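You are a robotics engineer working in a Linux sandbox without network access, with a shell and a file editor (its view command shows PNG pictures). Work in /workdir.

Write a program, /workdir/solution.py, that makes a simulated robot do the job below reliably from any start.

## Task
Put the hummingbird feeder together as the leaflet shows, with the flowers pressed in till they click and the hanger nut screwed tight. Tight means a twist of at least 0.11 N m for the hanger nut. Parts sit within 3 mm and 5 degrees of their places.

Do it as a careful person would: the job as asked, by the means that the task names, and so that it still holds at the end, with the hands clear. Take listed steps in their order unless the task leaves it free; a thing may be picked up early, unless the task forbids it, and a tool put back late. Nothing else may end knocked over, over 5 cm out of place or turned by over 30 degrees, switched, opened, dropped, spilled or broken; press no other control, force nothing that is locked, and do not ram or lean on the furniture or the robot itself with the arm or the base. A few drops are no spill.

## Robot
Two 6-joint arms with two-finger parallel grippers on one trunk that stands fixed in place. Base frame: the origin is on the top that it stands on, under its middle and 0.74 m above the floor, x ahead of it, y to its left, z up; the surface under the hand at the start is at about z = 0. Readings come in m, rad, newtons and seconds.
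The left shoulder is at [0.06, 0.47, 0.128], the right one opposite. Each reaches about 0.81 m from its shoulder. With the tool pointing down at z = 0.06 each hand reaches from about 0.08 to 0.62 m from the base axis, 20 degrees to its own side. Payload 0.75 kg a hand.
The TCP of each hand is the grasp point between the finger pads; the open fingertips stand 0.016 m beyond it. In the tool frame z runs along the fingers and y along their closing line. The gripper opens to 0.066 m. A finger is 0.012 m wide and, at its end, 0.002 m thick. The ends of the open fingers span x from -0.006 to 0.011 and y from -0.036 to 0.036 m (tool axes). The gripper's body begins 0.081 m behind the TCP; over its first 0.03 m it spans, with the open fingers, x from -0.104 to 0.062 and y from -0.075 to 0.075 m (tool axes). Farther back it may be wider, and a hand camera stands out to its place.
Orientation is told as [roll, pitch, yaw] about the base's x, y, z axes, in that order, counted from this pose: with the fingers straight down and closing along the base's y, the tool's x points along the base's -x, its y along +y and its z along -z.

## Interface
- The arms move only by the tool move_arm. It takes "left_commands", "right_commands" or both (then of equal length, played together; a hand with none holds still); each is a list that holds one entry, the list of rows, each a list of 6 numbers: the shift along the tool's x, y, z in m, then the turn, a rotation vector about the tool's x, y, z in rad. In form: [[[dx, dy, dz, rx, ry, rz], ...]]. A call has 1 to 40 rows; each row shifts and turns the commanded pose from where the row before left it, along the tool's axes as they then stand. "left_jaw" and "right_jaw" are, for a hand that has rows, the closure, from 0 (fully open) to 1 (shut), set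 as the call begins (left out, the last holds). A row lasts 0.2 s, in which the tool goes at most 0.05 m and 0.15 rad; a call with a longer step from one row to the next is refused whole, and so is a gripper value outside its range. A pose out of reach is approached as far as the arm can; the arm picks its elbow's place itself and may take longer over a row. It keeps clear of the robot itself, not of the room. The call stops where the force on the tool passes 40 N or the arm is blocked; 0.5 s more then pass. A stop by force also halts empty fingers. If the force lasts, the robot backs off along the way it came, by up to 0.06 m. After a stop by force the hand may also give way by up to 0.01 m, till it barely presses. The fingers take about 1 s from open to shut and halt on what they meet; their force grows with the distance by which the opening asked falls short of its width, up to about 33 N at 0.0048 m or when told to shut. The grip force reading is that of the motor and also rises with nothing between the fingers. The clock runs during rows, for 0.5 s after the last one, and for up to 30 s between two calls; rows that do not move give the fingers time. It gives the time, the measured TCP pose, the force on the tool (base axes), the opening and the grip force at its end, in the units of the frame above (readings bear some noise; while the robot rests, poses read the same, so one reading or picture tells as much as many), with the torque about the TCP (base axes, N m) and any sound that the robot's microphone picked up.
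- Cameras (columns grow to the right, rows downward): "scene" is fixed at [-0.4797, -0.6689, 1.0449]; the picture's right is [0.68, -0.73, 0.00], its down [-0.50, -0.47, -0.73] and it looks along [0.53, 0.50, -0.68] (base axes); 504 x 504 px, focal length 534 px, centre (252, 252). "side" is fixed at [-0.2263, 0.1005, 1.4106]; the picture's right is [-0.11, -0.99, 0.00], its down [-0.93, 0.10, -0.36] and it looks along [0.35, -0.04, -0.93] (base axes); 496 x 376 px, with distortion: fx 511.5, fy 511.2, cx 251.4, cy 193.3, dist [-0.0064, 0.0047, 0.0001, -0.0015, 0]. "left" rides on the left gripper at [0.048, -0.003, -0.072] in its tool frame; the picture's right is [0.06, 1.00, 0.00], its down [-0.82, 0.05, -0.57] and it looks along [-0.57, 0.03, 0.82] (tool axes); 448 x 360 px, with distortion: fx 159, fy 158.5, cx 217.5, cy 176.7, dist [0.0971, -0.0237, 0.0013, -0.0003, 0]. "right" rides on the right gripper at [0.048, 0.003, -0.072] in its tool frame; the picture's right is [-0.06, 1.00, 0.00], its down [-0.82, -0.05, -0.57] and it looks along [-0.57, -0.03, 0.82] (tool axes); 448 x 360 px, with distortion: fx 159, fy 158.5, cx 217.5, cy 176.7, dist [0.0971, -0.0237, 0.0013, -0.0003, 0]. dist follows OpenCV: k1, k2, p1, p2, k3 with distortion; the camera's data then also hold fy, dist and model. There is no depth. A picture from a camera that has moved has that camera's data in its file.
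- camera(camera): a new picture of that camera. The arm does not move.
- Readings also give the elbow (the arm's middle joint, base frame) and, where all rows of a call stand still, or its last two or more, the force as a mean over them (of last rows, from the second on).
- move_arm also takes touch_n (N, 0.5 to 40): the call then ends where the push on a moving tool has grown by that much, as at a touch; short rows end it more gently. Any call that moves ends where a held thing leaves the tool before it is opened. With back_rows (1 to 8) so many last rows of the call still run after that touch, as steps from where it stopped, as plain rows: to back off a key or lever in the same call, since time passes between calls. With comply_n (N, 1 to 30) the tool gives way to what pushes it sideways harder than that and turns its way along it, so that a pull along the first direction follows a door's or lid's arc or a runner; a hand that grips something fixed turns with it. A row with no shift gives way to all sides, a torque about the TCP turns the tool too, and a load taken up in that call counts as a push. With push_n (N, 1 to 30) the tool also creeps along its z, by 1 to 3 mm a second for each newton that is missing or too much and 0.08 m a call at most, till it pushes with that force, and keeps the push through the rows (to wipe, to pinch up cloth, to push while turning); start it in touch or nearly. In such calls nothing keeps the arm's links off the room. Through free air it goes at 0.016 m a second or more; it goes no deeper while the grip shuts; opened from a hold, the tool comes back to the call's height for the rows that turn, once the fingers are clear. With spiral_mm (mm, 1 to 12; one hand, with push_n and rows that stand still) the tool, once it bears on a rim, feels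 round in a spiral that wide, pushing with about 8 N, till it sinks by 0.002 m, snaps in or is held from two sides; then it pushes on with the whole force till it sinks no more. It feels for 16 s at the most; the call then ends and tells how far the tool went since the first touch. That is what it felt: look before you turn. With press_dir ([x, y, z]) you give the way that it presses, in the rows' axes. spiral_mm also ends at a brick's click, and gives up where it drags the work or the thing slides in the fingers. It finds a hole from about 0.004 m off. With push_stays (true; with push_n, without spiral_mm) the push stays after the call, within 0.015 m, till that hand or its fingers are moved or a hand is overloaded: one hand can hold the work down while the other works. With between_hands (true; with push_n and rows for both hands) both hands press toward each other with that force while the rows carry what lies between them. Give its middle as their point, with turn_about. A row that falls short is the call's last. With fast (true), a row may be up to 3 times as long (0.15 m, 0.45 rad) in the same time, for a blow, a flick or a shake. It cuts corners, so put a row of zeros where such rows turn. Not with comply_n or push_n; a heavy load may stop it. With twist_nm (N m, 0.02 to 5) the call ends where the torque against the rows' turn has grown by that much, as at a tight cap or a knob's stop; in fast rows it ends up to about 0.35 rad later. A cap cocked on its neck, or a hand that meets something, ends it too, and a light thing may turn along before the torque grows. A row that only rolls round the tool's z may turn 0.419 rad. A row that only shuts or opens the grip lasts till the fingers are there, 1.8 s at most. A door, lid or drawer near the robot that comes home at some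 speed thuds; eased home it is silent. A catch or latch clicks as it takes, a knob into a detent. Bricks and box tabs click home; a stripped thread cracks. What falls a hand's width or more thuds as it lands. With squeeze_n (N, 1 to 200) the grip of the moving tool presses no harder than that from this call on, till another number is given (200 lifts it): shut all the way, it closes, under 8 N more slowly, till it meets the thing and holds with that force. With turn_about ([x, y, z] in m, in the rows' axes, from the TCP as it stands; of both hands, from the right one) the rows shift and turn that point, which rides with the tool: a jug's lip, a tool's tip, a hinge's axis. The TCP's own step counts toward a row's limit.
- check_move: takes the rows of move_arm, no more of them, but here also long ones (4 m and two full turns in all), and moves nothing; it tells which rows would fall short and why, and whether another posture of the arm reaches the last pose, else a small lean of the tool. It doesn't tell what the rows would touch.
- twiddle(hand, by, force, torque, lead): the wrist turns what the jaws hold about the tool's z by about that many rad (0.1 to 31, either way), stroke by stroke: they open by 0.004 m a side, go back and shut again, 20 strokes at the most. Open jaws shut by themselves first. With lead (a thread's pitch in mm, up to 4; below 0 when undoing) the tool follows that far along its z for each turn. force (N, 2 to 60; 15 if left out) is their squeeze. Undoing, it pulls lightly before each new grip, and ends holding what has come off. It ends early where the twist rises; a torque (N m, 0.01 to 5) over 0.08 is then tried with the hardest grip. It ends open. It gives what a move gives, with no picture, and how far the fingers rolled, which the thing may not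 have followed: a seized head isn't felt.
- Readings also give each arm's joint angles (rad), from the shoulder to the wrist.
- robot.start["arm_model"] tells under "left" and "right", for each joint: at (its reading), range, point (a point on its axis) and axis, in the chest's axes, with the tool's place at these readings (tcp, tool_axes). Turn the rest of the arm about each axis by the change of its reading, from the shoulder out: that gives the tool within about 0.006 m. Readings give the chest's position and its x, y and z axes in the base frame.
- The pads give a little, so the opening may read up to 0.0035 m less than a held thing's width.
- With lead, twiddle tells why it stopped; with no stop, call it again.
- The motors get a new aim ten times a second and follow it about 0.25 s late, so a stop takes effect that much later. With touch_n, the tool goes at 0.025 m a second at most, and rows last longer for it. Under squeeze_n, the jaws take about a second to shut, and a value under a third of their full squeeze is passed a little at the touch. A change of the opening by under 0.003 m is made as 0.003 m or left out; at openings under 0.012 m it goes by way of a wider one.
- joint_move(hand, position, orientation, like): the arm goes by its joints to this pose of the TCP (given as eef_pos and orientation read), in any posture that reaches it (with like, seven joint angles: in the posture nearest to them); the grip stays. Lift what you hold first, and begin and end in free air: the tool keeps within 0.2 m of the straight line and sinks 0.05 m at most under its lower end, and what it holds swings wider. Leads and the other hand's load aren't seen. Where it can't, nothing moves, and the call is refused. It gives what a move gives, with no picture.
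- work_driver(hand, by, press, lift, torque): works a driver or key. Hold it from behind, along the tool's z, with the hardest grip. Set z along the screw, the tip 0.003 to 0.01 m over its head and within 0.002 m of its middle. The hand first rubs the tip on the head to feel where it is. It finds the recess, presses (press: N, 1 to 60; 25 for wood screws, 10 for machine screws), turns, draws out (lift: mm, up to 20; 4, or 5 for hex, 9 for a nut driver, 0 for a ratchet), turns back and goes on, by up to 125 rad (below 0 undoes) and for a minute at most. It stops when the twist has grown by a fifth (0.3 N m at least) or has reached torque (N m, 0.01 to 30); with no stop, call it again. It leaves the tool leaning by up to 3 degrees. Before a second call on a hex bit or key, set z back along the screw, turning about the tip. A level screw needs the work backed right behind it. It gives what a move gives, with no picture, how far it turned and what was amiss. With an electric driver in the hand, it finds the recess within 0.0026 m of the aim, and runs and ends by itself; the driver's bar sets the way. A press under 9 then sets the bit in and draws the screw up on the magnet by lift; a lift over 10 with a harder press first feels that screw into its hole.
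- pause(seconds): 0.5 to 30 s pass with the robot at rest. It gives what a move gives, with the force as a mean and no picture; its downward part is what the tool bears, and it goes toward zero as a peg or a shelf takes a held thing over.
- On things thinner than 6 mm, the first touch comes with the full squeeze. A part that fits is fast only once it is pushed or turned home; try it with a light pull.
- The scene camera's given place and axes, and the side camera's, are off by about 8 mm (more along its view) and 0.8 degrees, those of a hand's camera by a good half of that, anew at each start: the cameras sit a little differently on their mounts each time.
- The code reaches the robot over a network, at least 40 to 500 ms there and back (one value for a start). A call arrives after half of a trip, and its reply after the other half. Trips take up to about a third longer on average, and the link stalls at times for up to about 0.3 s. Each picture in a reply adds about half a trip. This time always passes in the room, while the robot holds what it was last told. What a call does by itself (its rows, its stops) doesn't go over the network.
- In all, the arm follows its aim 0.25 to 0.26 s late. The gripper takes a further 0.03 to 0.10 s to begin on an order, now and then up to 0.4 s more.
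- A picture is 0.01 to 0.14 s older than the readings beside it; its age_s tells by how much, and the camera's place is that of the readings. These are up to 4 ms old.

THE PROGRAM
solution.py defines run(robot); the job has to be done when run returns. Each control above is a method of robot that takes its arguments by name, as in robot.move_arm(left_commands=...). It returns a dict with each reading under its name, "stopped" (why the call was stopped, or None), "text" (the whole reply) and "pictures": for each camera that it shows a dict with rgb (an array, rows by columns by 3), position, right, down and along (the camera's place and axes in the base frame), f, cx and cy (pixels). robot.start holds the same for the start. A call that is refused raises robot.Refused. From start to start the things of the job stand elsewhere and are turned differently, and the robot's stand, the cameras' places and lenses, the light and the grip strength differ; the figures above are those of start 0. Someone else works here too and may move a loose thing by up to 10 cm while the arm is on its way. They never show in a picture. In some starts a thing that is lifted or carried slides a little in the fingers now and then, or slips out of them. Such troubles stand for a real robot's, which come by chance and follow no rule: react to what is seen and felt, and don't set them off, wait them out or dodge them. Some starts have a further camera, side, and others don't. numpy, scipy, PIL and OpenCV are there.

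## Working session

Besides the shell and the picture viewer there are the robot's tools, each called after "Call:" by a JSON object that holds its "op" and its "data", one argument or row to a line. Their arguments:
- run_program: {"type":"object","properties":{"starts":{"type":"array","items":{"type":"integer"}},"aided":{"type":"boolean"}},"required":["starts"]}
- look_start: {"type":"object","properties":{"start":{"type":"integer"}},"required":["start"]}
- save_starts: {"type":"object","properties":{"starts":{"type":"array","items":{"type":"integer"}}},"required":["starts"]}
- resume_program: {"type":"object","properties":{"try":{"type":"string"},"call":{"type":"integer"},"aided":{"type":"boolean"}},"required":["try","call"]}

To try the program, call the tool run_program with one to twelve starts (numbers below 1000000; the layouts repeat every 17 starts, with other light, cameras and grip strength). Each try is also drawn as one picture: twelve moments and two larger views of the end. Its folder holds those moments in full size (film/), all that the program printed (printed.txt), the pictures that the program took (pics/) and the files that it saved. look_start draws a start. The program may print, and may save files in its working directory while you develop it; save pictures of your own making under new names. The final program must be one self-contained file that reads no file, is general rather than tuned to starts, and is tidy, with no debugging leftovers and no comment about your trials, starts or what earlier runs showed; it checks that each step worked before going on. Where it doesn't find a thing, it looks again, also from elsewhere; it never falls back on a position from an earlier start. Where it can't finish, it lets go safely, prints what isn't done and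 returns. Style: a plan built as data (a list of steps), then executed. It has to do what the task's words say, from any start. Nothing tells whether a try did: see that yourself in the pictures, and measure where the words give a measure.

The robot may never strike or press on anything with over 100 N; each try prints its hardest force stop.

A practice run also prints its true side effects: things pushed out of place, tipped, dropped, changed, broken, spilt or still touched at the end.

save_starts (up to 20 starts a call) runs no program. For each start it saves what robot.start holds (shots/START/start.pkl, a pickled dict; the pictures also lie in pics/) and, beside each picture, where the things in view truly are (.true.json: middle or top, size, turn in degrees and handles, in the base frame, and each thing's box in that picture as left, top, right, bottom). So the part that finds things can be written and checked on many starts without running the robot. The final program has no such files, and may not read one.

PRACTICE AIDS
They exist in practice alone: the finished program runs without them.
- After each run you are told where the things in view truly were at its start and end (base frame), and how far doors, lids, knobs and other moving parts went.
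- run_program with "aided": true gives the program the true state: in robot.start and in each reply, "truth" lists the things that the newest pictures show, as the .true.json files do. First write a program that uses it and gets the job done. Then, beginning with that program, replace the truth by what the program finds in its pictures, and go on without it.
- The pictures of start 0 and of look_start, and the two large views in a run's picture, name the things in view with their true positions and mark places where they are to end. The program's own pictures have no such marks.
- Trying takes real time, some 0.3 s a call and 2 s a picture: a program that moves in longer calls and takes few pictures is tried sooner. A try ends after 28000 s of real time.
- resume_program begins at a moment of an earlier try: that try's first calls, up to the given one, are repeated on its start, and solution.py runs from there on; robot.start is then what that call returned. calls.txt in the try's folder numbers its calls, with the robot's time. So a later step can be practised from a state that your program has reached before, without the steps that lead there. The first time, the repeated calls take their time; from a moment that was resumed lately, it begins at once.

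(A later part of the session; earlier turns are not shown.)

```bash
cd /workdir/dev; cat src/85_job.py
```

```text
# ---------------------------------------------------------------- handling the parts

SPOTS = level_grid([-0.004] * 2, [0.0042] * 2, 0.0005).reshape(-1, 3)
WRIST_TURN = 2.8
TIP, EYE_FOOT = UP * TIP_Z, NUT_BODY[-1][1] * MM
TIGHT = 0.33  # N m at the wrist: the twist asked for, the wrist's own friction and a margin


def next_peck(misses):
    """The offset at which a hole is likeliest to be hit, after misses at some others."""
    def catch(spots):
        return np.exp(-(cdist(SPOTS[:, :2], spots[:, :2]) / 0.0015) ** 2)

    chance = np.exp(-(np.linalg.norm(SPOTS, axis=1) / 0.0024) ** 2) * (1 - 0.85 * catch(misses)).prod(1)
    return SPOTS[(chance @ catch(SPOTS)).argmax()]


class Job:
    """The two arms at work on the feeder."""

    def __init__(self, robot):
        self.robot, self.world = robot, World(robot.start)
        self.arms = {hand: Arm(robot, self.world, hand) for hand in HANDS}
        self.turned = 0.0  # how far the nut has been screwed on

    def other(self, arm):
        return next(a for a in self.arms.values() if a is not arm)

    def park(self, arm):
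        if np.abs(arm.q - PARKED * mirror(arm.hand)).max() > 0.1:
            arm.travel(PARKED * mirror(arm.hand))

    # Looking

    def look_round(self):
        """Finds the parts, the leaflet and the rack, and learns the arms' errors on the way."""
        world, shots, views = self.world, [], []
        for arm in self.arms.values():
            world.observe(arm.rig, self.robot.start['pictures'][arm.hand])
            arm.line(shifted(arm.tool, np.array([-0.03, 0, max(0.28 - pos(arm.tool)[2], 0.01)])), 0.03)
        for arm in self.arms.values():
            self.park(arm)
        for arm in self.arms.values():
            for q in survey_joints(arm.rig):
                arm.steer(between(arm.q, q, 0.06))
                shots.append((arm.rig, arm.snap()))
                world.observe(*shots[-1])
            arm.steer(between(arm.q, PARKED * mirror(arm.hand), 0.06))
        for rig, data in shots:
            picture = world.observe(rig, data)
            views.append((rig.camera(), picture))
        for arm in self.arms.values():
            arm.take(arm.reply)
        find_fixtures(world, views)

    def views(self, point, far, count):
        """Looks at a point from several sides, one after another."""
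        world, taken = self.world, []
        options = [(arm, q) for arm in self.arms.values() for q in view_joints(Space(world, arm.rig, parked=True), point, far)]
        for _ in range(min(count, len(options))):
            def cost(option):
                arm, q = option
                way = unit(pos(arm.rig.chain(q)[2] @ arm.rig.eye()) - point)
                alike = max((way @ seen for seen in taken), default=0)
                return np.linalg.norm((q - arm.q) * JOINT_LEVERS) + 4 * max(alike - 0.5, 0)

            arm, q = min(options, key=cost)
            self.look_from(arm, q)
            taken.append(unit(pos(arm.rig.camera()) - point))
            yield arm

    def look_from(self, arm, q):
        self.park(self.other(arm))
        arm.travel(q)
        arm.look()

    def search(self, thing):
        """Looks for a part, one view after another: where it was last, at patches of its colour, all over the table."""
        world, visited = self.world, []
        last = [thing.place()] if thing.known else []
        arms = sorted(self.arms.values(), key=lambda arm: sum(np.linalg.norm(arm.rig.shoulder - place) for place in last))
        lookouts = [(arm, q) for arm in arms for q in survey_joints(arm.rig)]
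        while lookouts:
            places = [place for place in last + world.hints[thing.kind][::-1]
                      if all(np.linalg.norm(place - seen) > 0.05 for seen in visited)]
            if places and len(visited) < 5:
                visited.append(places[0])
                yield from self.views(places[0], 0.24, 2 + (len(visited) == 1))
                continue
            arm, q = lookouts.pop(0)
            if Space(world, arm.rig, parked=True).clearance(q, arm.balls()) > 0.015:
                self.look_from(arm, q)
                yield arm

    def find(self, thing):
        if not thing.sure and not any(thing.sure for _ in self.search(thing)):
            raise Setback(f"the {thing.kind} isn't to be seen")

    def study(self, thing):
        """Judges from close by how a loose part lies; true if that came off."""
        for arm in self.views(thing.place(), 0.2, 2):
            self.world.recheck(arm.rig, arm.picture, thing)
            if thing.judged_from < 0.28:
                return True
        return False

    # Taking and letting go

    def approach(self, thing, seat):
        """Brings a hand before a part and looks at it; gives the arm, its grasp and the seat that it serves, if any."""
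        if any(arm.load for arm in self.arms.values()):
            raise Setback('a hand is still full')
        target, seen_by, blind = seat, None, 0
        for _ in range(8):
            if not thing.sure:
                self.find(thing)
                target, seen_by = seat, None
            _, hand, T = best_pick(self.world, thing, seat)
            if hand:
                target = seat
            elif target is not seat:
                _, hand, T = best_pick(self.world, thing, target)
            if not hand and thing.holder is None and thing.kind != 'basin':
                if thing.judged_from > 0.28 and self.study(thing):
                    continue
                target = best_stopover(self.world, thing, seat)
                _, hand, T = best_pick(self.world, thing, target)
            if not hand:
                break
            arm = self.arms[hand]
            if arm is seen_by and arm.near(backed(T), 0.02, 0.25):
                return arm, T, target
            self.park(self.other(arm))
            opening = widest_opening(Space(self.world, arm.rig, [thing]), thing.kind, T)
            arm.travel(arm.rig.joints_for(backed(T)), jaw=1 - opening / FULL_OPENING)
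            picture = arm.look()
            if thing.kind != 'basin':
                self.world.recheck(arm.rig, picture, thing)
                blind += thing.match is None
                thing.misses = int(thing.match is None and blind < 3)
                if thing.misses:
                    arm.rig.shun()
            seen_by = arm
        raise Setback(f"the {thing.kind} can't be got at")

    def grip(self, thing, seat):
        """Closes a hand on a part; gives the arm and the seat to go to."""
        arm, T, target = self.approach(thing, seat)
        arm.open(widest_opening(Space(self.world, arm.rig, [thing]), thing.kind, T))
        arm.line(backed(T, 0.015))
        arm.settle(backed(T, 0.015), 2 * MM, PAD, tries=6)
        arm.line(T, 0.006)
        arm.settle(T, 1.2 * MM, PAD, tries=4)
        arm.shut()
        if not arm.filled(thing.kind):
            self.let_go(arm, thing)
            arm.look()
            raise Setback(f"the {thing.kind} wasn't gripped")
        local = inv(arm.tool) @ thing.world()
        local = shifted(local, -apply(local, UP * FITS[thing.kind].grip) * [0, 1, 0])
        jolt = spread([1.5 * MM, 1.5 * MM, 0.8 * MM], [0.02, 0.02, 0.15], rot(arm.tool).T)
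        self.world.put(thing, arm.rig, arm.tool @ local, pivoted(jolt, pos(local) - PAD))
        return arm, target

    def check_hold(self, arm, thing):
        """Sees how a part sits in the fingers."""
        arm.look()
        if not arm.filled(thing.kind):
            raise Setback(f'the {thing.kind} slipped out of the fingers')

    def lift(self, arm, thing):
        """Raises a part off what it lies on, or off the rod, unless it hangs free."""
        low = Space(self.world, arm.rig).room(arm.tool, arm.balls()) < 0.022
        height = max(LIFT * low, (ROD_TOP + 0.015 - thing.floor()) * on_rod(self.world, thing))
        if height > 0:
            arm.line(shifted(arm.tool, UP * height), 0.01)
        self.check_hold(arm, thing)

    def let_go(self, arm, thing):
        arm.open(opening_for(thing.kind))
        arm.line(backed(arm.tool), 0.012)

    def put_down(self, arm, thing, frame):
        """Lowers a part on to the table and leaves it there."""
        T = frame @ inv(thing.local)
        arm.line(shifted(T, UP * 0.008), 0.008)
        arm.settle(shifted(T, UP * 0.008), MM, PAD)
        arm.line(shifted(T, -UP * 0.003), 0.003, free=False)
        R = thing.shape.settled(rot(frame))
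        self.world.put(thing, None, thing.shape.resting(thing.place(), R), table_spread(thing.shape, R, 0.003, 0.1))
        self.let_go(arm, thing)
        self.world.recheck(arm.rig, arm.look(), thing)

    # Carrying

    def best_frame(self, arm, thing, seat):
        """The best of a seat's frames for the part as it is held."""
        tools = seat.frames @ inv(thing.local)
        merit = seat.rate(Space(self.world, arm.rig, [thing]), thing.kind, tools, margin=0.3)
        merit -= seat.costs + arm.rig.effort(arm.rig.joints_for(shifted(tools, UP * seat.rise)))
        if thing.kind == 'cover' and seat.final:
            merit[np.arange(len(merit)) % (len(SPINS) // 5) > 0] -= 2.5
        if not np.isfinite(merit).any():
            raise Setback(f"the {thing.kind} can't be put in its place as it is held")
        return seat.frames[merit.argmax()]

    def sight(self, arm, thing, above):
        """Looks at the feeder past the part in the hand, from as near a pose of the tool as will do; true if it is seen."""
        rig, basin = arm.rig, self.world['basin']
        hidden = 1 - np.uint8(arm.picture.blocked)
        blank(hidden, rig.lens, apply(inv(rig.eye()) @ thing.local, thing.shape.hull))
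        shifts = np.array([far * heading(spin) + UP * up for far in (0.03, 0.06, 0.1, 0.15, 0.2, 0.25)
                           for spin in SPINS[::2] for up in (-0.08, -0.04, 0.01, 0.06)])
        tools = shifted(above, shifts)
        uv = rig.lens.project(apply(inv(tools @ rig.eye()) @ basin.world(), basin.shape.hull[basin.shape.hull[:, 2] < 0.03][::3]))
        share = (rig.lens.inside(uv, 12) * sample(hidden, uv)).mean(1)
        q = rig.joints_for(tools)
        merit = np.minimum(share, 0.8) - 2 * np.linalg.norm(shifts, axis=1) - 0.5 * rig.distaste(q)
        merit[~in_range(q, 0.05) | (Space(self.world, rig).clearance(q, arm.balls()) < 0.02)] = -np.inf
        if np.isfinite(merit).any():
            arm.travel(q[merit.argmax()])
        self.check_hold(arm, thing)
        seen = any(part.match for part in basin.with_riders(self.world) if part.big)
        if not seen:
            rig.shun()
        return seen

    def carry(self, arm, thing, seat):
        """Brings a part over its seat, after a look at the feeder; gives the part's pose in the seat."""
        sighted, there = not seat.final, False
        for _ in range(7):
            frame = self.best_frame(arm, thing, seat_of(self.world, thing.kind) if seat.final else seat)
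            above = shifted(frame, UP * seat.rise) @ inv(thing.local)
            if not sighted:
                sighted = self.sight(arm, thing, above)
            elif there and arm.near(above, 0.012, 0.15):
                return frame
            else:
                arm.travel(arm.rig.joints_for(above))
                self.check_hold(arm, thing)
                there = True
        raise Setback(f"the {thing.kind} doesn't come over its place")

    def move_feeder(self, shift):
        """Lifts the feeder a little by its rod, and shifts or turns it."""
        basin = self.world['basin']
        arm, _ = self.grip(basin, shift)
        start = basin.world()
        motions = shift.motions(pos(start), easing(max(np.linalg.norm(shift.by) / 0.008, abs(shift.spin) / 0.07)))
        lifted = shifted(arm.tool, UP * shift.rise)
        arm.line(lifted, 0.004)
        arm.steer(arm.rig.joints_for(motions @ lifted))
        self.check_hold(arm, basin)
        self.put_down(arm, basin, basin.shape.resting(basin.place(), rot(squared(basin))))

    def bring(self, thing):
        """Brings a part over its seat on the feeder, if need be by way of the table; gives the arm."""
        for _ in range(7):
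            self.find(thing)
            self.find(self.world['basin'])
            shift = best_shift(self.world, thing, EASY if thing.kind == 'flower' else 0)
            if shift:
                self.move_feeder(shift)
                continue
            arm, seat = self.grip(thing, seat_of(self.world, thing.kind))
            self.lift(arm, thing)
            seat = seat or spare_seat(self.world, thing)
            frame = self.carry(arm, thing, seat)
            if seat.final:
                return arm
            self.put_down(arm, thing, frame)
        raise Setback(f"the {thing.kind} doesn't get to the feeder")

    # Fitting

    def over_seat(self, thing, tool=None):
        """Where the mouth of a held part is, now or in a pose of the tool, from where it will be in the seat under it."""
        mouth, T = UP * FITS[thing.kind].mouth, thing.world() if tool is None else tool @ thing.local
        return apply(T, mouth) - apply(seat_under(self.world, thing), mouth)

    def tool_over_seat(self, thing, offset):
        return shifted(seat_under(self.world, thing), offset) @ inv(thing.local)

    def peck(self, arm, thing, offset, depth):
        """Lowers a part gently through some offset from its seat to a depth under that; gives where it caught, if it did."""
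        level = self.tool_over_seat(thing, offset)
        arm.line(shifted(level, UP * 0.006), 0.006)
        touch = arm.sink(level, apply(thing.local, UP * FITS[thing.kind].mouth), depth)
        if not arm.filled(thing.kind):
            raise Setback(f'the {thing.kind} slipped out of the fingers')
        return None if touch is None else self.over_seat(thing, touch)

    def enter(self, arm, thing, rim):
        """Feels a part past a rim at some height over its seat: it pecks here and there, and looks again now and then."""
        misses, depth = np.zeros((0, 3)), min(0.006, rim - 0.003)
        for count in range(1, 13):
            level = max(misses[:, 2].max(), rim - 0.0025) if len(misses) else rim
            miss = self.peck(arm, thing, next_peck(misses) + UP * level, depth)
            if miss is None or self.over_seat(thing)[2] < 0.0035 or 'snap' in arm.sounds:
                return
            misses = np.r_[misses, [miss]]
            if count % 3 == 0:
                arm.line(shifted(arm.tool, UP * 0.008), 0.006)
                before = self.over_seat(thing)
                self.check_hold(arm, thing)
                misses += self.over_seat(thing) - before
                if tilt_of(thing.world()) > 12 * DEG:
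                    break
        raise Setback(f"the {thing.kind} doesn't go in")

    def descend(self, arm, thing):
        """Takes a part down into its seat, a little at a time so that it can't press hard on the way."""
        def height():
            return self.over_seat(thing)[2]

        arm.sounds = ''
        for rim in [rim for rim in rims(thing.kind) if rim < height() + 0.004] + [0.0]:
            for stop in np.arange(rim + 0.009, height() - 0.008, 0.02)[::-1]:
                arm.line(self.tool_over_seat(thing, UP * stop), 0.008, free=False)
                if height() > stop + 0.007:
                    self.enter(arm, thing, height())
            if rim:
                self.enter(arm, thing, rim)
        arm.sink(self.tool_over_seat(thing, 0), apply(thing.local, UP * FITS[thing.kind].mouth), 0.001)

    def leave(self, arm, thing, holder):
        """Leaves a part in its seat, and looks at it there."""
        seat = seat_under(self.world, thing)
        if thing.done:
            self.world.put(thing, holder, seat, spread(0.3 * MM, [0.004, 0.004, 0.1]))
        else:
            T = pose(np.r_[pos(seat)[:2], pos(thing.world())[2]], rot(squared(thing)))
            self.world.put(thing, holder, T, spread([0.8 * MM, 0.8 * MM, 2.5 * MM], [0.02, 0.02, 0.05]))
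        self.let_go(arm, thing)
        arm.look()

    def stack(self, kind):
        """Slides a part down the rod."""
        thing = self.world[kind]
        arm = self.bring(thing)
        self.descend(arm, thing)
        self.leave(arm, thing, self.world['basin'])
        thing.done = seated(thing)

    def push_home(self, arm, point, forces):
        """Presses ever harder till there is a click."""
        q, at = arm.q.copy(), apply(arm.tool, point)
        for force in forces:
            if 'snap' in arm.sounds or not arm.press(force, point, q) or np.linalg.norm((apply(arm.tool, point) - at)[:2]) > 0.004:
                break
        arm.press(0, point)
        return 'snap' in arm.sounds

    def poke(self, flower):
        """Presses a flower that sits loose in its hole with the shut fingertips."""
        arm, T, _ = self.approach(flower, Seat(spun(flower.world()), 0.027))
        tip = min(FINGER_ENDS, key=lambda end: apply(T, end)[2])
        T = pose(apply(flower.world(), UP * flower.shape.height) - rot(T) @ tip, rot(T))
        arm.shut()
        arm.sounds = ''
        arm.line(shifted(T, UP * 0.006))
        arm.settle(shifted(T, UP * 0.006), MM, tip)
        arm.line(shifted(T, -UP * 0.004), 0.003, free=False)
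        flower.done = self.push_home(arm, tip, (7, 12, 17, 22, 28))
        arm.line(backed(shifted(T, UP * 0.008)))
        arm.look()

    def plant(self):
        """Presses one more flower into the cover."""
        world, cover = self.world, self.world['cover']
        flower = min((t for t in world.all_of('flower') if not t.done),
                     key=lambda t: 0.3 * t.tries + (np.linalg.norm(t.place() - cover.place()) + (not t.sure) * 0.2 if t.known else 0.9))
        flower.tries += 1
        if flower.sure and seated(flower):
            return self.poke(flower)
        if flower.holder is cover:
            world.release(flower)
        arm = self.bring(flower)
        self.descend(arm, flower)
        if self.over_seat(flower)[2] > 0.005 and 'snap' not in arm.sounds:
            raise Setback("the flower isn't in its hole")
        flower.done = self.push_home(arm, pos(flower.local), (7, 12, 17))
        self.leave(arm, flower, cover)

    def make_room(self):
        """Moves the feeder to where a hand can turn the nut from straight above."""
        self.find(self.world['basin'])
        shift = best_shift(self.world, self.world['nut'], EASY)
        if shift:
            self.move_feeder(shift)

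    def sound(self, arm, nut):
        """Touches the rod's tip with the nut's face, beside the bore, and takes the nut's height in the hand from that."""
        rim = FITS['nut'].plug
        if self.peck(arm, nut, arm.tool[:3, 1] * 0.0065 + UP * (rim + 0.002), 0.008) is None:
            raise Setback("the rod's tip isn't where it was seen")
        nut.local = inv(arm.tool) @ shifted(nut.world(), UP * (rim - self.over_seat(nut)[2]))
        arm.line(shifted(arm.tool, UP * 0.006), 0.006)

    def take_eye(self, arm, nut):
        """Takes the nut by its eye, with the fingertips just over its body; the shutting fingers turn the eye square."""
        for aside in (0, np.pi / 2, np.pi / 4):
            arm.open(opening_for('nut'))
            arm.roll((arm.aim[5] + aside + WRIST_TURN) % np.pi - WRIST_TURN - arm.aim[5])
            arm.look()
            R = swing(axis_of(arm.tool), -UP) @ rot(arm.tool)
            arm.settle(pose(apply(nut.world(), UP * (EYE_FOOT + 0.002)) - R @ TIP, R), MM, TIP, tries=6)
            arm.shut()
            if 0.001 < arm.rig.opening < 0.01:
                return
        raise Setback("the nut's eye wasn't gripped")

    def stroke(self, arm, nut):
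        """Turns the nut as far as the wrist goes; true once it is tight. For its last turns the fingertips press on it
        hard, which closes up the stack, keeps the feeder from turning along and tells the nut's height."""
        self.take_eye(arm, nut)
        seating, tight = self.turned * PITCH / (2 * np.pi) > FITS['nut'].seat - NUT_HOME - 0.0006, False
        if not arm.press(24 if seating else 4, TIP):
            raise Setback('the push on the nut was stopped')
        while arm.aim[5] < WRIST_TURN - 0.01 and not tight:
            step = min(0.08 if seating else 1.6, WRIST_TURN - arm.aim[5])
            tight = arm.roll(step) > TIGHT and seating and arm.roll(0) > TIGHT
            self.turned += step
            nut.local = shifted(nut.local, -UP * np.clip(pos(nut.local)[2] - NUT_HOME, 0, step * PITCH / (2 * np.pi)))
        height = apply(inv(nut.frame()) @ arm.tool, TIP)[2] - EYE_FOOT
        if tight:
            arm.roll(-0.1)
        arm.press(0, TIP)
        if tight and height > NUT_HOME + 0.004:
            raise Setback('the nut jams above its seat')
        return tight

    def screw(self):
        """Sets the nut on the rod and screws it tight."""
        world, nut = self.world, self.world['nut']
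        if nut.holder is None:
            arm = self.bring(nut)
            self.sound(arm, nut)
            self.descend(arm, nut)
            arm.press(0, PAD)
            world.put(nut, world['basin'], seat_under(world, nut), spread([0.3 * MM, 0.3 * MM, 0.5 * MM], 0.005))
            self.turned = 0.0
        else:
            arm, T, _ = self.approach(nut, seat_of(world, 'nut'))
            arm.line(shifted(T, UP * 0.015), 0.008)
        nut.done = any(self.stroke(arm, nut) for _ in range(24))
        self.let_go(arm, nut)
        arm.look()

    # Setbacks and checks

    def start_afresh(self):
        for arm in self.arms.values():
            arm.rig.shunned.clear()

    def recover(self):
        """Frees the hands after a setback: a part still held is set down, one that has slipped is taken for lost."""
        for arm in self.arms.values():
            thing = arm.load
            arm.rig.shun()
            if thing and not arm.filled(thing.kind):
                self.world.lose(thing, landings(self.world, thing))
            elif thing and thing.kind == 'basin':
                self.put_down(arm, thing, thing.shape.resting(thing.place(), rot(squared(thing))))
            elif thing:
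                self.lift(arm, thing)
                self.put_down(arm, thing, self.carry(arm, thing, spare_seat(self.world, thing)))
            if Space(self.world, arm.rig).clearance(arm.q, arm.balls()) < 0.01 or thing and thing.misses:
                arm.open(min(max(arm.rig.opening + 0.012, opening_for(thing.kind) if thing else 0), FULL_OPENING))
                arm.line(backed(arm.tool))

    def inspect(self):
        """Looks at the finished feeder from two sides, and takes the hands away."""
        list(self.views(self.world['basin'].place(), 0.26, 2))
        self.clear_hands()

    def clear_hands(self):
        for arm in self.arms.values():
            self.park(arm)

    def planted(self):
        return sum(flower.done for flower in self.world.all_of('flower'))
```

```bash
cd /workdir/dev; cat src/70_arm.py
```

```text
# ---------------------------------------------------------------- moving an arm

USUAL_SAG, USUAL_SLACK = np.array([[0, -11, -10, 0, 0, 0], [7, 8, 9, 4, 5, 7]]) * 1e-3
STIFFNESS, ELBOW = np.array([43, 290, 240, 10, 37, 10]), 2
CARE = np.array([1, 1, 0.6, 0.04, 0.04, 0.02])  # how much shifts and turns of the tool count against each other


class Setback(Exception):
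    """A step didn't work out and may be tried again."""


class Arm:
    """Steers one arm in its joints, each of which trails its aim by a friction lag that is learnt on the way."""

    def __init__(self, robot, world, hand):
        self.robot, self.world, self.hand, self.rig = robot, world, hand, world.rigs[hand]
        self.reply, self.aim, self.synced, self.picture = robot.start, self.rig.q.copy(), False, None
        self.sag, self.slack, self.sounds = USUAL_SAG.copy(), USUAL_SLACK.copy(), ''

    @property
    def q(self):
        return self.rig.q

    @property
    def tool(self):
        return self.rig.world()

    @property
    def load(self):
        return next((thing for thing in self.world.known() if thing.holder is self.rig), None)

    def reading(self, name):
        return self.reply[f'{self.hand}_{name}']

    def take(self, reply):
        """Takes in the robot's reply; false if the arm didn't get through its rows."""
        self.reply, self.rig.play, self.rig.q = reply, np.zeros(6), read_joints(reply, self.hand)
        self.rig.read(read_tool(reply, self.hand))
        self.rig.opening = self.reading('grip_width')
        self.sounds += ' '.join(line for line in reply['text'].lower().splitlines() if 'sound' in line or 'hear' in line)
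        if reply['stopped'] or 'out of reach' in reply['text']:
            self.aim, self.synced = self.q.copy(), False
            return False
        return True

    def send(self, aims, jaw=None, **options):
        """Commands the poses of these joint angles, a row each; false if the robot stopped on the way."""
        for first in range(0, len(aims), 40):
            part = aims[first:first + 40]
            T = linkage(self.rig.shoulder, np.r_[[self.aim], part])[2]
            steps = inv(T[:-1]) @ T[1:]
            options[self.hand + '_commands'] = [np.c_[pos(steps), log_rot(rot(steps))].round(9).tolist()]
            if jaw is not None:
                options[self.hand + '_jaw'] = float(np.clip(jaw, 0, 1))
            try:
                reply = self.robot.move_arm(**options)
            except self.robot.Refused as refusal:
                raise Setback(f'a move was refused: {refusal}') from None
            self.aim = part[-1].copy()
            if not self.take(reply):
                return False
        return True

    def wait(self, rows=1, **options):
        return self.send(np.tile(self.aim, (rows, 1)), **options)

    def sync(self):
        """Makes the commanded pose known again after a stop, by commanding the present pose outright."""
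        q = self.q.copy()
        T = linkage(self.rig.shoulder, q)[2]
        try:
            reply = self.robot.joint_move(hand=self.hand, position=pos(T).tolist(), like=np.insert(q * mirror(self.hand), 2, 0).tolist(),
                                          orientation=Rotation.from_matrix(rot(T) @ TOOL_DOWN).as_euler('xyz').tolist())
        except self.robot.Refused:
            return
        self.aim, self.synced = q, True
        self.take(reply)

    def steer(self, targets, lead=1.0, free=True, **options):
        """Leads the joints through these angles, with each aim ahead by the lag for the way that the joint turns.
        A move that isn't free may end on something, and teaches the lags only if it gets down to its end."""
        lag = np.clip(self.aim - self.q, self.sag - self.slack, self.sag + self.slack)
        way, turned_at, aims = np.zeros(6), self.q.copy(), []
        for target, later in zip(targets, np.r_[targets[1:], targets[-1:]]):
            moving = np.abs(later - turned_at) > 0.0012
            way, turned_at = np.where(moving, np.sign(later - turned_at), way), np.where(moving, later, turned_at)
            aims.append(target + np.where(way != 0, self.sag + way * self.slack * lead, lag))
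        done = self.send(subdivide(self.rig.shoulder, self.aim, np.array(aims)), **options)
        if done and (free or np.diff(pos(self.rig.chain(np.array([targets[-1], self.q]))[2])[:, 2]) < 0.0015):
            short = np.clip(targets[-1] - self.q, -0.012, 0.012) * (way != 0)
            self.sag = np.clip(self.sag + 0.4 * short, USUAL_SAG - 0.02, USUAL_SAG + 0.02)
            self.slack = np.clip(self.slack + 0.1 * short * way, 0.4 * USUAL_SLACK, 2 * USUAL_SLACK)
        return done

    def miss(self, goal, point=np.zeros(3)):
        """The shift and the turn that would take a point of the tool to where a goal pose has it."""
        return np.r_[apply(goal, point) - apply(self.tool, point), log_rot(rot(goal) @ rot(self.tool).T)]

    def near(self, goal, far, angle):
        off = self.miss(goal)
        return np.linalg.norm(off[:3]) < far and np.linalg.norm(off[3:]) < angle

    def correct(self, goal, point, free=True):
        """A small step that takes a point of the tool to its place, with as little motion of the joints as will do.
        The elbow moves in jerks, so it keeps still unless it has more than a jerk to go."""
        points, axes, T = self.rig.chain(self.q)
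        J = twists(axes, points - apply(T, point)) * CARE[:, None]
        step = damped(J, self.miss(goal, point) * CARE)
        if abs(step[ELBOW]) < 0.02:
            step = damped(J * (np.arange(6) != ELBOW), self.miss(goal, point) * CARE)
        if not self.steer((self.q + step)[None], lead=0.9, free=free):
            raise Setback(f'the {self.hand} hand met something')

    def settle(self, goal, within, point, tries=3):
        for _ in range(tries):
            if np.linalg.norm(self.miss(goal, point) * CARE) > within:
                self.correct(goal, point)

    def sink(self, level, point, depth):
        """Lowers a point of the tool to a depth under a level pose, in small steps that also correct its drift;
        gives the pose in which something began to bear it, if anything did."""
        aim = height = lowest = -self.miss(level, point)[2]
        touch, least = self.tool, self.reading('force')[2]
        while height > -depth:
            aim = min(aim, height) - 0.002
            self.correct(shifted(level, UP * aim), point, free=False)
            height, force = -self.miss(level, point)[2], self.reading('force')[2]
            if height < lowest - 0.0007 and height - aim < 0.012:
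                lowest, touch, least = height, self.tool, min(least, force)
            elif force > max(4.5, least + 1.5) or height - aim > 0.009:
                return touch
        return None

    def line(self, goal, step=0.012, **options):
        """Moves the tool straight to a pose, about a step a row and gently at the end."""
        T = self.tool
        spin = log_rot(rot(goal) @ rot(T).T)
        share = easing(max(np.linalg.norm(pos(goal) - pos(T)) / step, np.linalg.norm(spin) / 0.1))
        targets = self.rig.joints_for(pose(pos(T) + share * (pos(goal) - pos(T)), exp_rot(share * spin) @ rot(T)), self.q)
        room = Space(self.world, self.rig).arm_room(np.r_[[self.q], targets])
        if room.min() < min(room[0], 0) - 0.006:
            raise Setback(f'the {self.hand} arm has no room')
        return self.steer(targets, **options)

    def press(self, force, point, about=None):
        """Has a point of the tool push down with a force, by the joints' stiffness; about are the joint angles to keep to."""
        q = self.q if about is None else about
        points, axes, T = self.rig.chain(q)
        give = -force * np.cross(axes, apply(T, point) - points)[:, 2] / STIFFNESS
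        aim = q + self.sag + give + self.slack * np.clip(give / self.slack, -1, 1)
        return self.send(subdivide(self.rig.shoulder, self.aim, np.linspace(self.aim, aim, 4)[1:]))

    def roll(self, angle):
        """Turns the last joint alone; gives the torque that this joint then bears."""
        turned = self.aim + np.eye(6)[5] * angle
        if not self.send(np.linspace(self.aim, turned, 2 + int(abs(angle) / 0.4))[1:]):
            raise Setback(f'the {self.hand} wrist was stopped')
        return -axis_of(read_tool(self.reply, self.hand)) @ self.reading('ft_torque')

    def open(self, opening=FULL_OPENING):
        for _ in range(4):
            if self.rig.opening < opening - 0.003:
                self.wait(2 + int((opening - self.rig.opening) / 0.015), jaw=1 - opening / FULL_OPENING)

    def shut(self):
        self.wait(3 + int(self.rig.opening / 0.02), jaw=1)

    def balls(self):
        """The fingers and their load."""
        balls, load = finger_balls(self.rig.opening), self.load
        if load is None:
            return balls
        inside = filling(load.shape)
        return np.r_[balls, np.c_[apply(load.local, inside[:, :3]), inside[:, 3]]]

    def filled(self, kind):
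        """Whether the fingers stand as far apart as they do on such a part."""
        return max(FITS[kind].width - 0.006, 0.001) < self.rig.opening < FITS[kind].width + 0.003

    def travel(self, q, **options):
        """Goes round all obstacles to these joint angles."""
        if not self.synced:
            self.sync()
        route = find_route(Space(self.world, self.rig), self.q, q, self.balls())
        if route is None:
            raise Setback(f'the {self.hand} arm has no free way')
        pace = 0.035 if self.load else 0.05
        for a, b in zip(route, route[1:]):
            share = easing(max(np.linalg.norm((b - a) * JOINT_LEVERS) / pace, np.abs(b - a).max() / 0.14))
            if not self.steer(a + share * (b - a), **options):
                raise Setback(f'the {self.hand} arm was stopped on its way')

    def snap(self):
        """A picture from the hand's camera, once the arm is at rest."""
        self.wait()
        data = self.robot.camera(camera=self.hand)['pictures'][self.hand]
        self.rig.note_mount(read_tool(self.reply, self.hand), told_pose(data))
        return data

    def look(self):
        self.picture = self.world.observe(self.rig, self.snap())
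        return self.picture


def damped(J, wanted):
    return np.linalg.solve(J.T @ J + 1e-4 * np.eye(6), J.T @ wanted)


def easing(steps):
    """Shares of a way, about so many steps long, that slow down towards its end."""
    pace = np.r_[0.5, np.ones(int(steps)), [0.5, 0.2] if steps > 1 else []]
    return np.cumsum(pace)[:, None] / pace.sum()


def subdivide(shoulder, first, aims):
    """Puts in rows wherever a step would be longer than the robot takes."""
    aims = np.r_[[first], aims]
    T = linkage(shoulder, aims)[2]
    steps = inv(T[:-1]) @ T[1:]
    counts = 1 + np.maximum(np.linalg.norm(pos(steps), axis=1) / 0.046, np.linalg.norm(log_rot(rot(steps)), axis=1) / 0.138).astype(int)
    return np.concatenate([np.linspace(a, b, count + 1)[1:] for a, b, count in zip(aims, aims[1:], counts)])
```

```bash
cd /workdir/dev; grep -il crack ../runs/*/detail.txt ../runs/*/calls.txt ../runs/*/printed.txt 2>/dev/null | head; ls ../runs | tail -14; cat t54.py; grep -h "STROKE" ../runs/039_start71/detail.txt | tail -8
```

```text
037_start69
038_start69
039_start61
039_start62
039_start64
039_start66
039_start69
039_start71
039_start73
039_start74
039_start75
039_start76
039_start77
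039_start78
from t53 import *
names=['feeder basin','feeder cover','nectar tube','tube stopper','rain shade','ant moat']
run=sys.argv[1]; a,b=int(sys.argv[2]),int(sys.argv[3])
S=series(run); y0=None
for s in S:
    if not a<=s['n']<=b: continue
    y=np.array([s['tr'][k]['yaw'] if k in s['tr'] else np.nan for k in names])
    if y0 is None: y0=y
    print(s['n'],'w%4d nut%5d tw%4d wid%.1f'%(s['w']/DEG,s['tot'],s['tw']*1e3,s['width']*1e3),'F',s['F'],'M',s['M'][:2],'p',mm(s['p']),'yaws',((y-y0+180)%360-180),'feet',[int(round(1e3*s['tr'][k]['foot_top_z'][0])) for k in names+['hanger nut'] if k in s['tr']],[s['tr'][k]['tilt'] for k in names+['hanger nut'] if k in s['tr']])
#825 STROKE 1188:-40/-151(-3,221.8,40.0) 1279:80/99(4,222.8,2.7) 1368:81/116(5,222.7,2.7) nut@basin p[  0.3   0.1 185. ] tilt 0.3 az 62 spin -6.0 sup 0.92/1.00 TRUE [402, -141, 203] foot 0.184 tilt 0 67.0
#837 STROKE 1368:-48/-151(0,223.1,39.8) 1459:118/117(9,220.2,3.0) 1548:100/133(4,220.0,3.0) nut@basin p[  0.3   0.2 184.5] tilt 0.3 az 62 spin -6.0 sup 0.92/1.00 TRUE [401, -142, 202] foot 0.184 tilt 0 67.0
#847 STROKE 1548:-102/-115(-1,219.7,40.0) 1639:97/124(4,221.2,2.9) 1727:134/144(3,221.0,2.9) nut@basin p[  0.3   0.2 184.1] tilt 0.3 az 63 spin -6.0 sup 0.92/1.00 TRUE [402, -142, 202] foot 0.183 tilt 0 66.0
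#856 STROKE 1727:-111/-94(-1,220.2,39.9) 1818:74/65(4,220.1,2.9) 1907:86/100(4,219.7,2.9) nut@basin p[  0.3   0.2 183.6] tilt 0.3 az 64 spin -6.0 sup 0.88/1.00 TRUE [402, -142, 201] foot 0.183 tilt 0 66.0
#903 STROKE 1907:-19/-102(-2,219.3,39.9) 1912:106/66(24,218.6,3.2) 1916:105/88(24,218.5,3.2) 1920:78/126(24,218.5,3.2) 1925:126/80(23,218.5,3.2) 1930:127/105(23,218.5,3.2) 1934:90/84(25,218.5,3.2) 1939:121/67(24,218.5,3.2) 1944:51/85(28,218.5,3.2) 1948:113/92(25,218.5,3.2) 1953:100/133(25,218.5,3.2) 1957:109/72(23,218.4,3.2) 1962:87/104(25,218.4,3.2) 1967:61/84(24,218.4,3.2) 1971:69/107(25,218.4,3.2) 1976:103/67(24,218.4,3.2) 1980:92/99(25,218.4,3.2) 1985:110/118(25,218.3,3.2) 1989:124/101(29,218.7,3.2) 1994:141/106(24,218.7,3.2) 1999:130/84(23,218.7,3.2) 2003:91/125(25,218.7,3.2) 2008:90/84(24,218.7,3.2) 2012:110/135(24,218.7,3.2) 2017:78/116(23,218.6,3.2) 2021:101/124(25,218.6,3.2) 2026:141/75(25,218.6,3.2) 2031:60/105(24,218.6,3.2) 2035:57/109(21,218.6,3.2) 2040:116/137(30,218.5,3.2) 2044:100/100(24,218.5,3.2) 2049:110/88(24,218.5,3.2) 2053:80/127(24,218.5,3.2) 2058:100/70(24,218.5,3.2) 2063:130/89(24,218.5,3.2) 2067:79/123(23,218.5,3.2) 2072:118/87(24,218.5,3.0) 2076:127/105(25,218.5,3.0) 2081:108/154(24,218.4,3.0) 2085:117/118(24,218.4,3.0) 2087:125/113(25,218.4,3.0) nut@basin p[  0.3   0.2 183.1] tilt 0.4 az 63 spin -6.0 sup 0.88/1.00 TRUE [401, -143, 201] foot 0.182 tilt 0 66.0
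#956 STROKE 2087:-47/-64(1,219.6,40.0) 2091:76/122(23,219.4,3.0) 2096:92/136(29,219.3,3.0) 2100:118/114(25,219.3,3.0) 2105:78/133(26,219.3,3.0) 2110:89/106(29,219.1,3.0) 2114:91/156(29,219.1,3.0) 2119:102/134(28,219.1,3.0) 2123:100/142(26,219.1,3.0) 2128:82/151(29,219.0,3.0) 2132:101/185(28,219.0,3.0) 2137:92/95(28,219.1,3.0) 2141:80/103(25,219.1,3.0) 2146:93/99(29,219.1,3.0) 2150:123/129(27,219.0,3.0) 2155:71/149(28,217.9,3.2) 2160:77/118(25,217.9,3.2) 2165:108/145(25,217.9,3.2) 2169:99/121(25,217.9,3.2) 2174:103/131(22,217.9,3.2) 2178:127/151(25,217.9,3.2) 2183:101/165(27,217.8,3.2) 2187:100/142(28,217.8,3.2) 2192:126/172(21,217.9,3.2) 2197:114/144(21,217.8,3.2) 2201:103/153(22,217.8,3.2) 2206:114/154(22,217.8,3.2) 2210:95/133(25,217.8,3.2) 2215:137/122(22,217.8,3.2) 2219:97/157(21,217.8,3.2) 2224:94/125(21,217.8,3.2) 2228:169/130(27,217.7,3.2) 2233:83/150(21,217.8,3.2) 2238:136/132(22,217.8,3.2) 2242:123/181(28,217.7,3.2) 2247:145/165(21,217.8,3.2) 2251:92/149(28,217.7,3.2) 2256:99/138(20,217.9,3.2) 2260:113/170(25,217.9,3.2) 2264:101/133(25,217.8,3.2) 2266:121/187(20,217.9,3.2) nut@basin p[  0.3   0.2 182.6] tilt 0.4 az 62 spin -6.0 sup 0.90/1.00 TRUE [400, -146, 200] foot 0.182 tilt 0 65.0
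#968 STROKE 2267:-62/-76(-0,218.2,40.0) nut@basin p[  0.3   0.2 182.6] tilt 0.3 az 60 spin -6.0 sup 0.76/1.00 TRUE [400, -146, 200] foot 0.182 tilt 0 66.0
#1046 STROKE 2266:29/76(2,218.6,50.3) 2270:122/156(28,217.4,3.0) 2275:102/101(24,217.3,3.0) 2280:133/111(24,217.3,3.0) 2284:222/98(26,217.5,3.0) 2289:128/110(21,217.6,3.0) 2293:159/159(21,217.4,3.0) 2298:209/146(29,217.3,3.0) 2303:163/103(27,217.5,3.0) 2307:217/129(27,217.8,3.0) 2310:194/163(27,217.9,2.9) 2315:204/137(28,218.0,2.9) 2319:170/133(26,218.0,2.9) 2323:233/163(29,218.1,2.9) 2327:213/118(29,218.3,2.9) 2332:230/161(27,218.4,2.9) 2335:219/159(27,218.3,2.9) 2339:228/130(26,218.3,2.9) 2343:175/126(24,218.1,2.9) 2346:215/150(25,218.1,2.9) 2351:246/132(26,218.3,2.9) 2354:225/173(25,218.4,2.9) 2358:225/112(24,218.2,2.9) 2362:182/163(24,218.1,2.9) 2363:180/146(23,218.3,2.9) 2367:144/140(25,218.1,2.9) 2370:199/182(24,218.1,2.9) 2375:165/146(26,218.0,2.9) 2378:193/108(26,218.0,2.9) 2383:185/116(25,218.0,2.9) 2386:145/170(26,217.9,2.9) 2390:212/159(25,217.9,2.9) 2394:222/132(25,217.6,2.9) 2398:161/160(26,217.6,2.9) 2403:140/149(24,217.6,2.9) 2407:154/146(22,217.4,2.9) 2411:154/168(25,217.4,2.9) 2415:210/123(26,217.2,2.9) 2419:179/160(21,217.2,2.9) 2423:159/168(21,217.1,2.9) 2428:173/166(21,217.1,2.9) 2432:172/149(22,217.2,2.9) 2436:169/158(25,217.1,2.9) 2441:122/165(25,216.9,2.9) 2446:157/138(26,216.9,2.9) 2450:187/162(20,216.9,2.9) 2454:186/150(22,217.0,2.9) 2459:147/196(24,216.9,2.9) 2463:144/159(23,216.9,2.9) 2468:238/176(20,217.1,2.9) 2472:199/187(21,217.1,2.9) 2477:229/150(20,217.1,2.9) 2481:216/192(23,217.0,2.9) 2483:304/223(22,217.0,2.9) 2483:335/222(20,217.0,3.0) 2482:224/152(19,216.9,3.0) 2482:475/207(26,216.9,3.2) 2482:362/144(26,216.8,3.2) 2478:-36/-51(21,216.8,3.2) nut@basin p[  0.3   0.3 182.2] tilt 0.3 az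 63 spin -6.0 sup 0.80/1.00 TRUE [397, -135, 200] foot 0.182 tilt 0 -2.0
```

```bash
cd /workdir/dev; grep -H "SETBACK" ../runs/039_*/detail.txt | cut -c1-200; cat d.py
```

```text
../runs/039_start61/detail.txt:#549 SETBACK the nut slipped out of the fingers ['screw', 'bring', 'lift', 'check_hold']
../runs/039_start62/detail.txt:#355 SETBACK the left arm was stopped on its way ['<lambda>', 'stack', 'bring', 'carry', 'sight', 'travel']
../runs/039_start62/detail.txt:#392 SETBACK the tube slipped out of the fingers ['<lambda>', 'stack', 'bring', 'lift', 'check_hold']
../runs/039_start62/detail.txt:#650 SETBACK the nut slipped out of the fingers ['screw', 'bring', 'lift', 'check_hold']
../runs/039_start71/detail.txt:#212 SETBACK the cover doesn't go in ['<lambda>', 'stack', 'descend', 'enter']
../runs/039_start71/detail.txt:#968 SETBACK the push on the nut was stopped ['screw', '<genexpr>', 'stroke', 'stroke']
../runs/039_start73/detail.txt:#254 SETBACK the flower doesn't go in ['plant', 'descend', 'enter']
../runs/039_start74/detail.txt:#501 SETBACK the right arm has no free way ['screw', 'bring', 'carry', 'travel']
../runs/039_start77/detail.txt:#425 SETBACK the right arm was stopped on its way ['<lambda>', 'stack', 'bring', 'carry', 'sight', 'travel']
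"""d.py RUN a b [width]: detail lines between calls a and b, without the dull ones."""
import sys,re
run,a,b=sys.argv[1],int(sys.argv[2]),int(sys.argv[3]); w=int(sys.argv[4]) if len(sys.argv)>4 else 200
pat=sys.argv[5] if len(sys.argv)>5 else ''
for l in open('/workdir/runs/%s/detail.txt'%run):
    m=re.match(r'#(\d+)',l)
    if not m or not a<=int(m.group(1))<=b: continue
    l=re.sub(r",? ?'(stops so far|hardest press)[^']*'",'',l.rstrip()).replace('(the readings are from after the stop); the commanded pose is now the measured one','')
    if l.endswith('None []') or not re.search(pat,l): continue
    print(l[:w])
```

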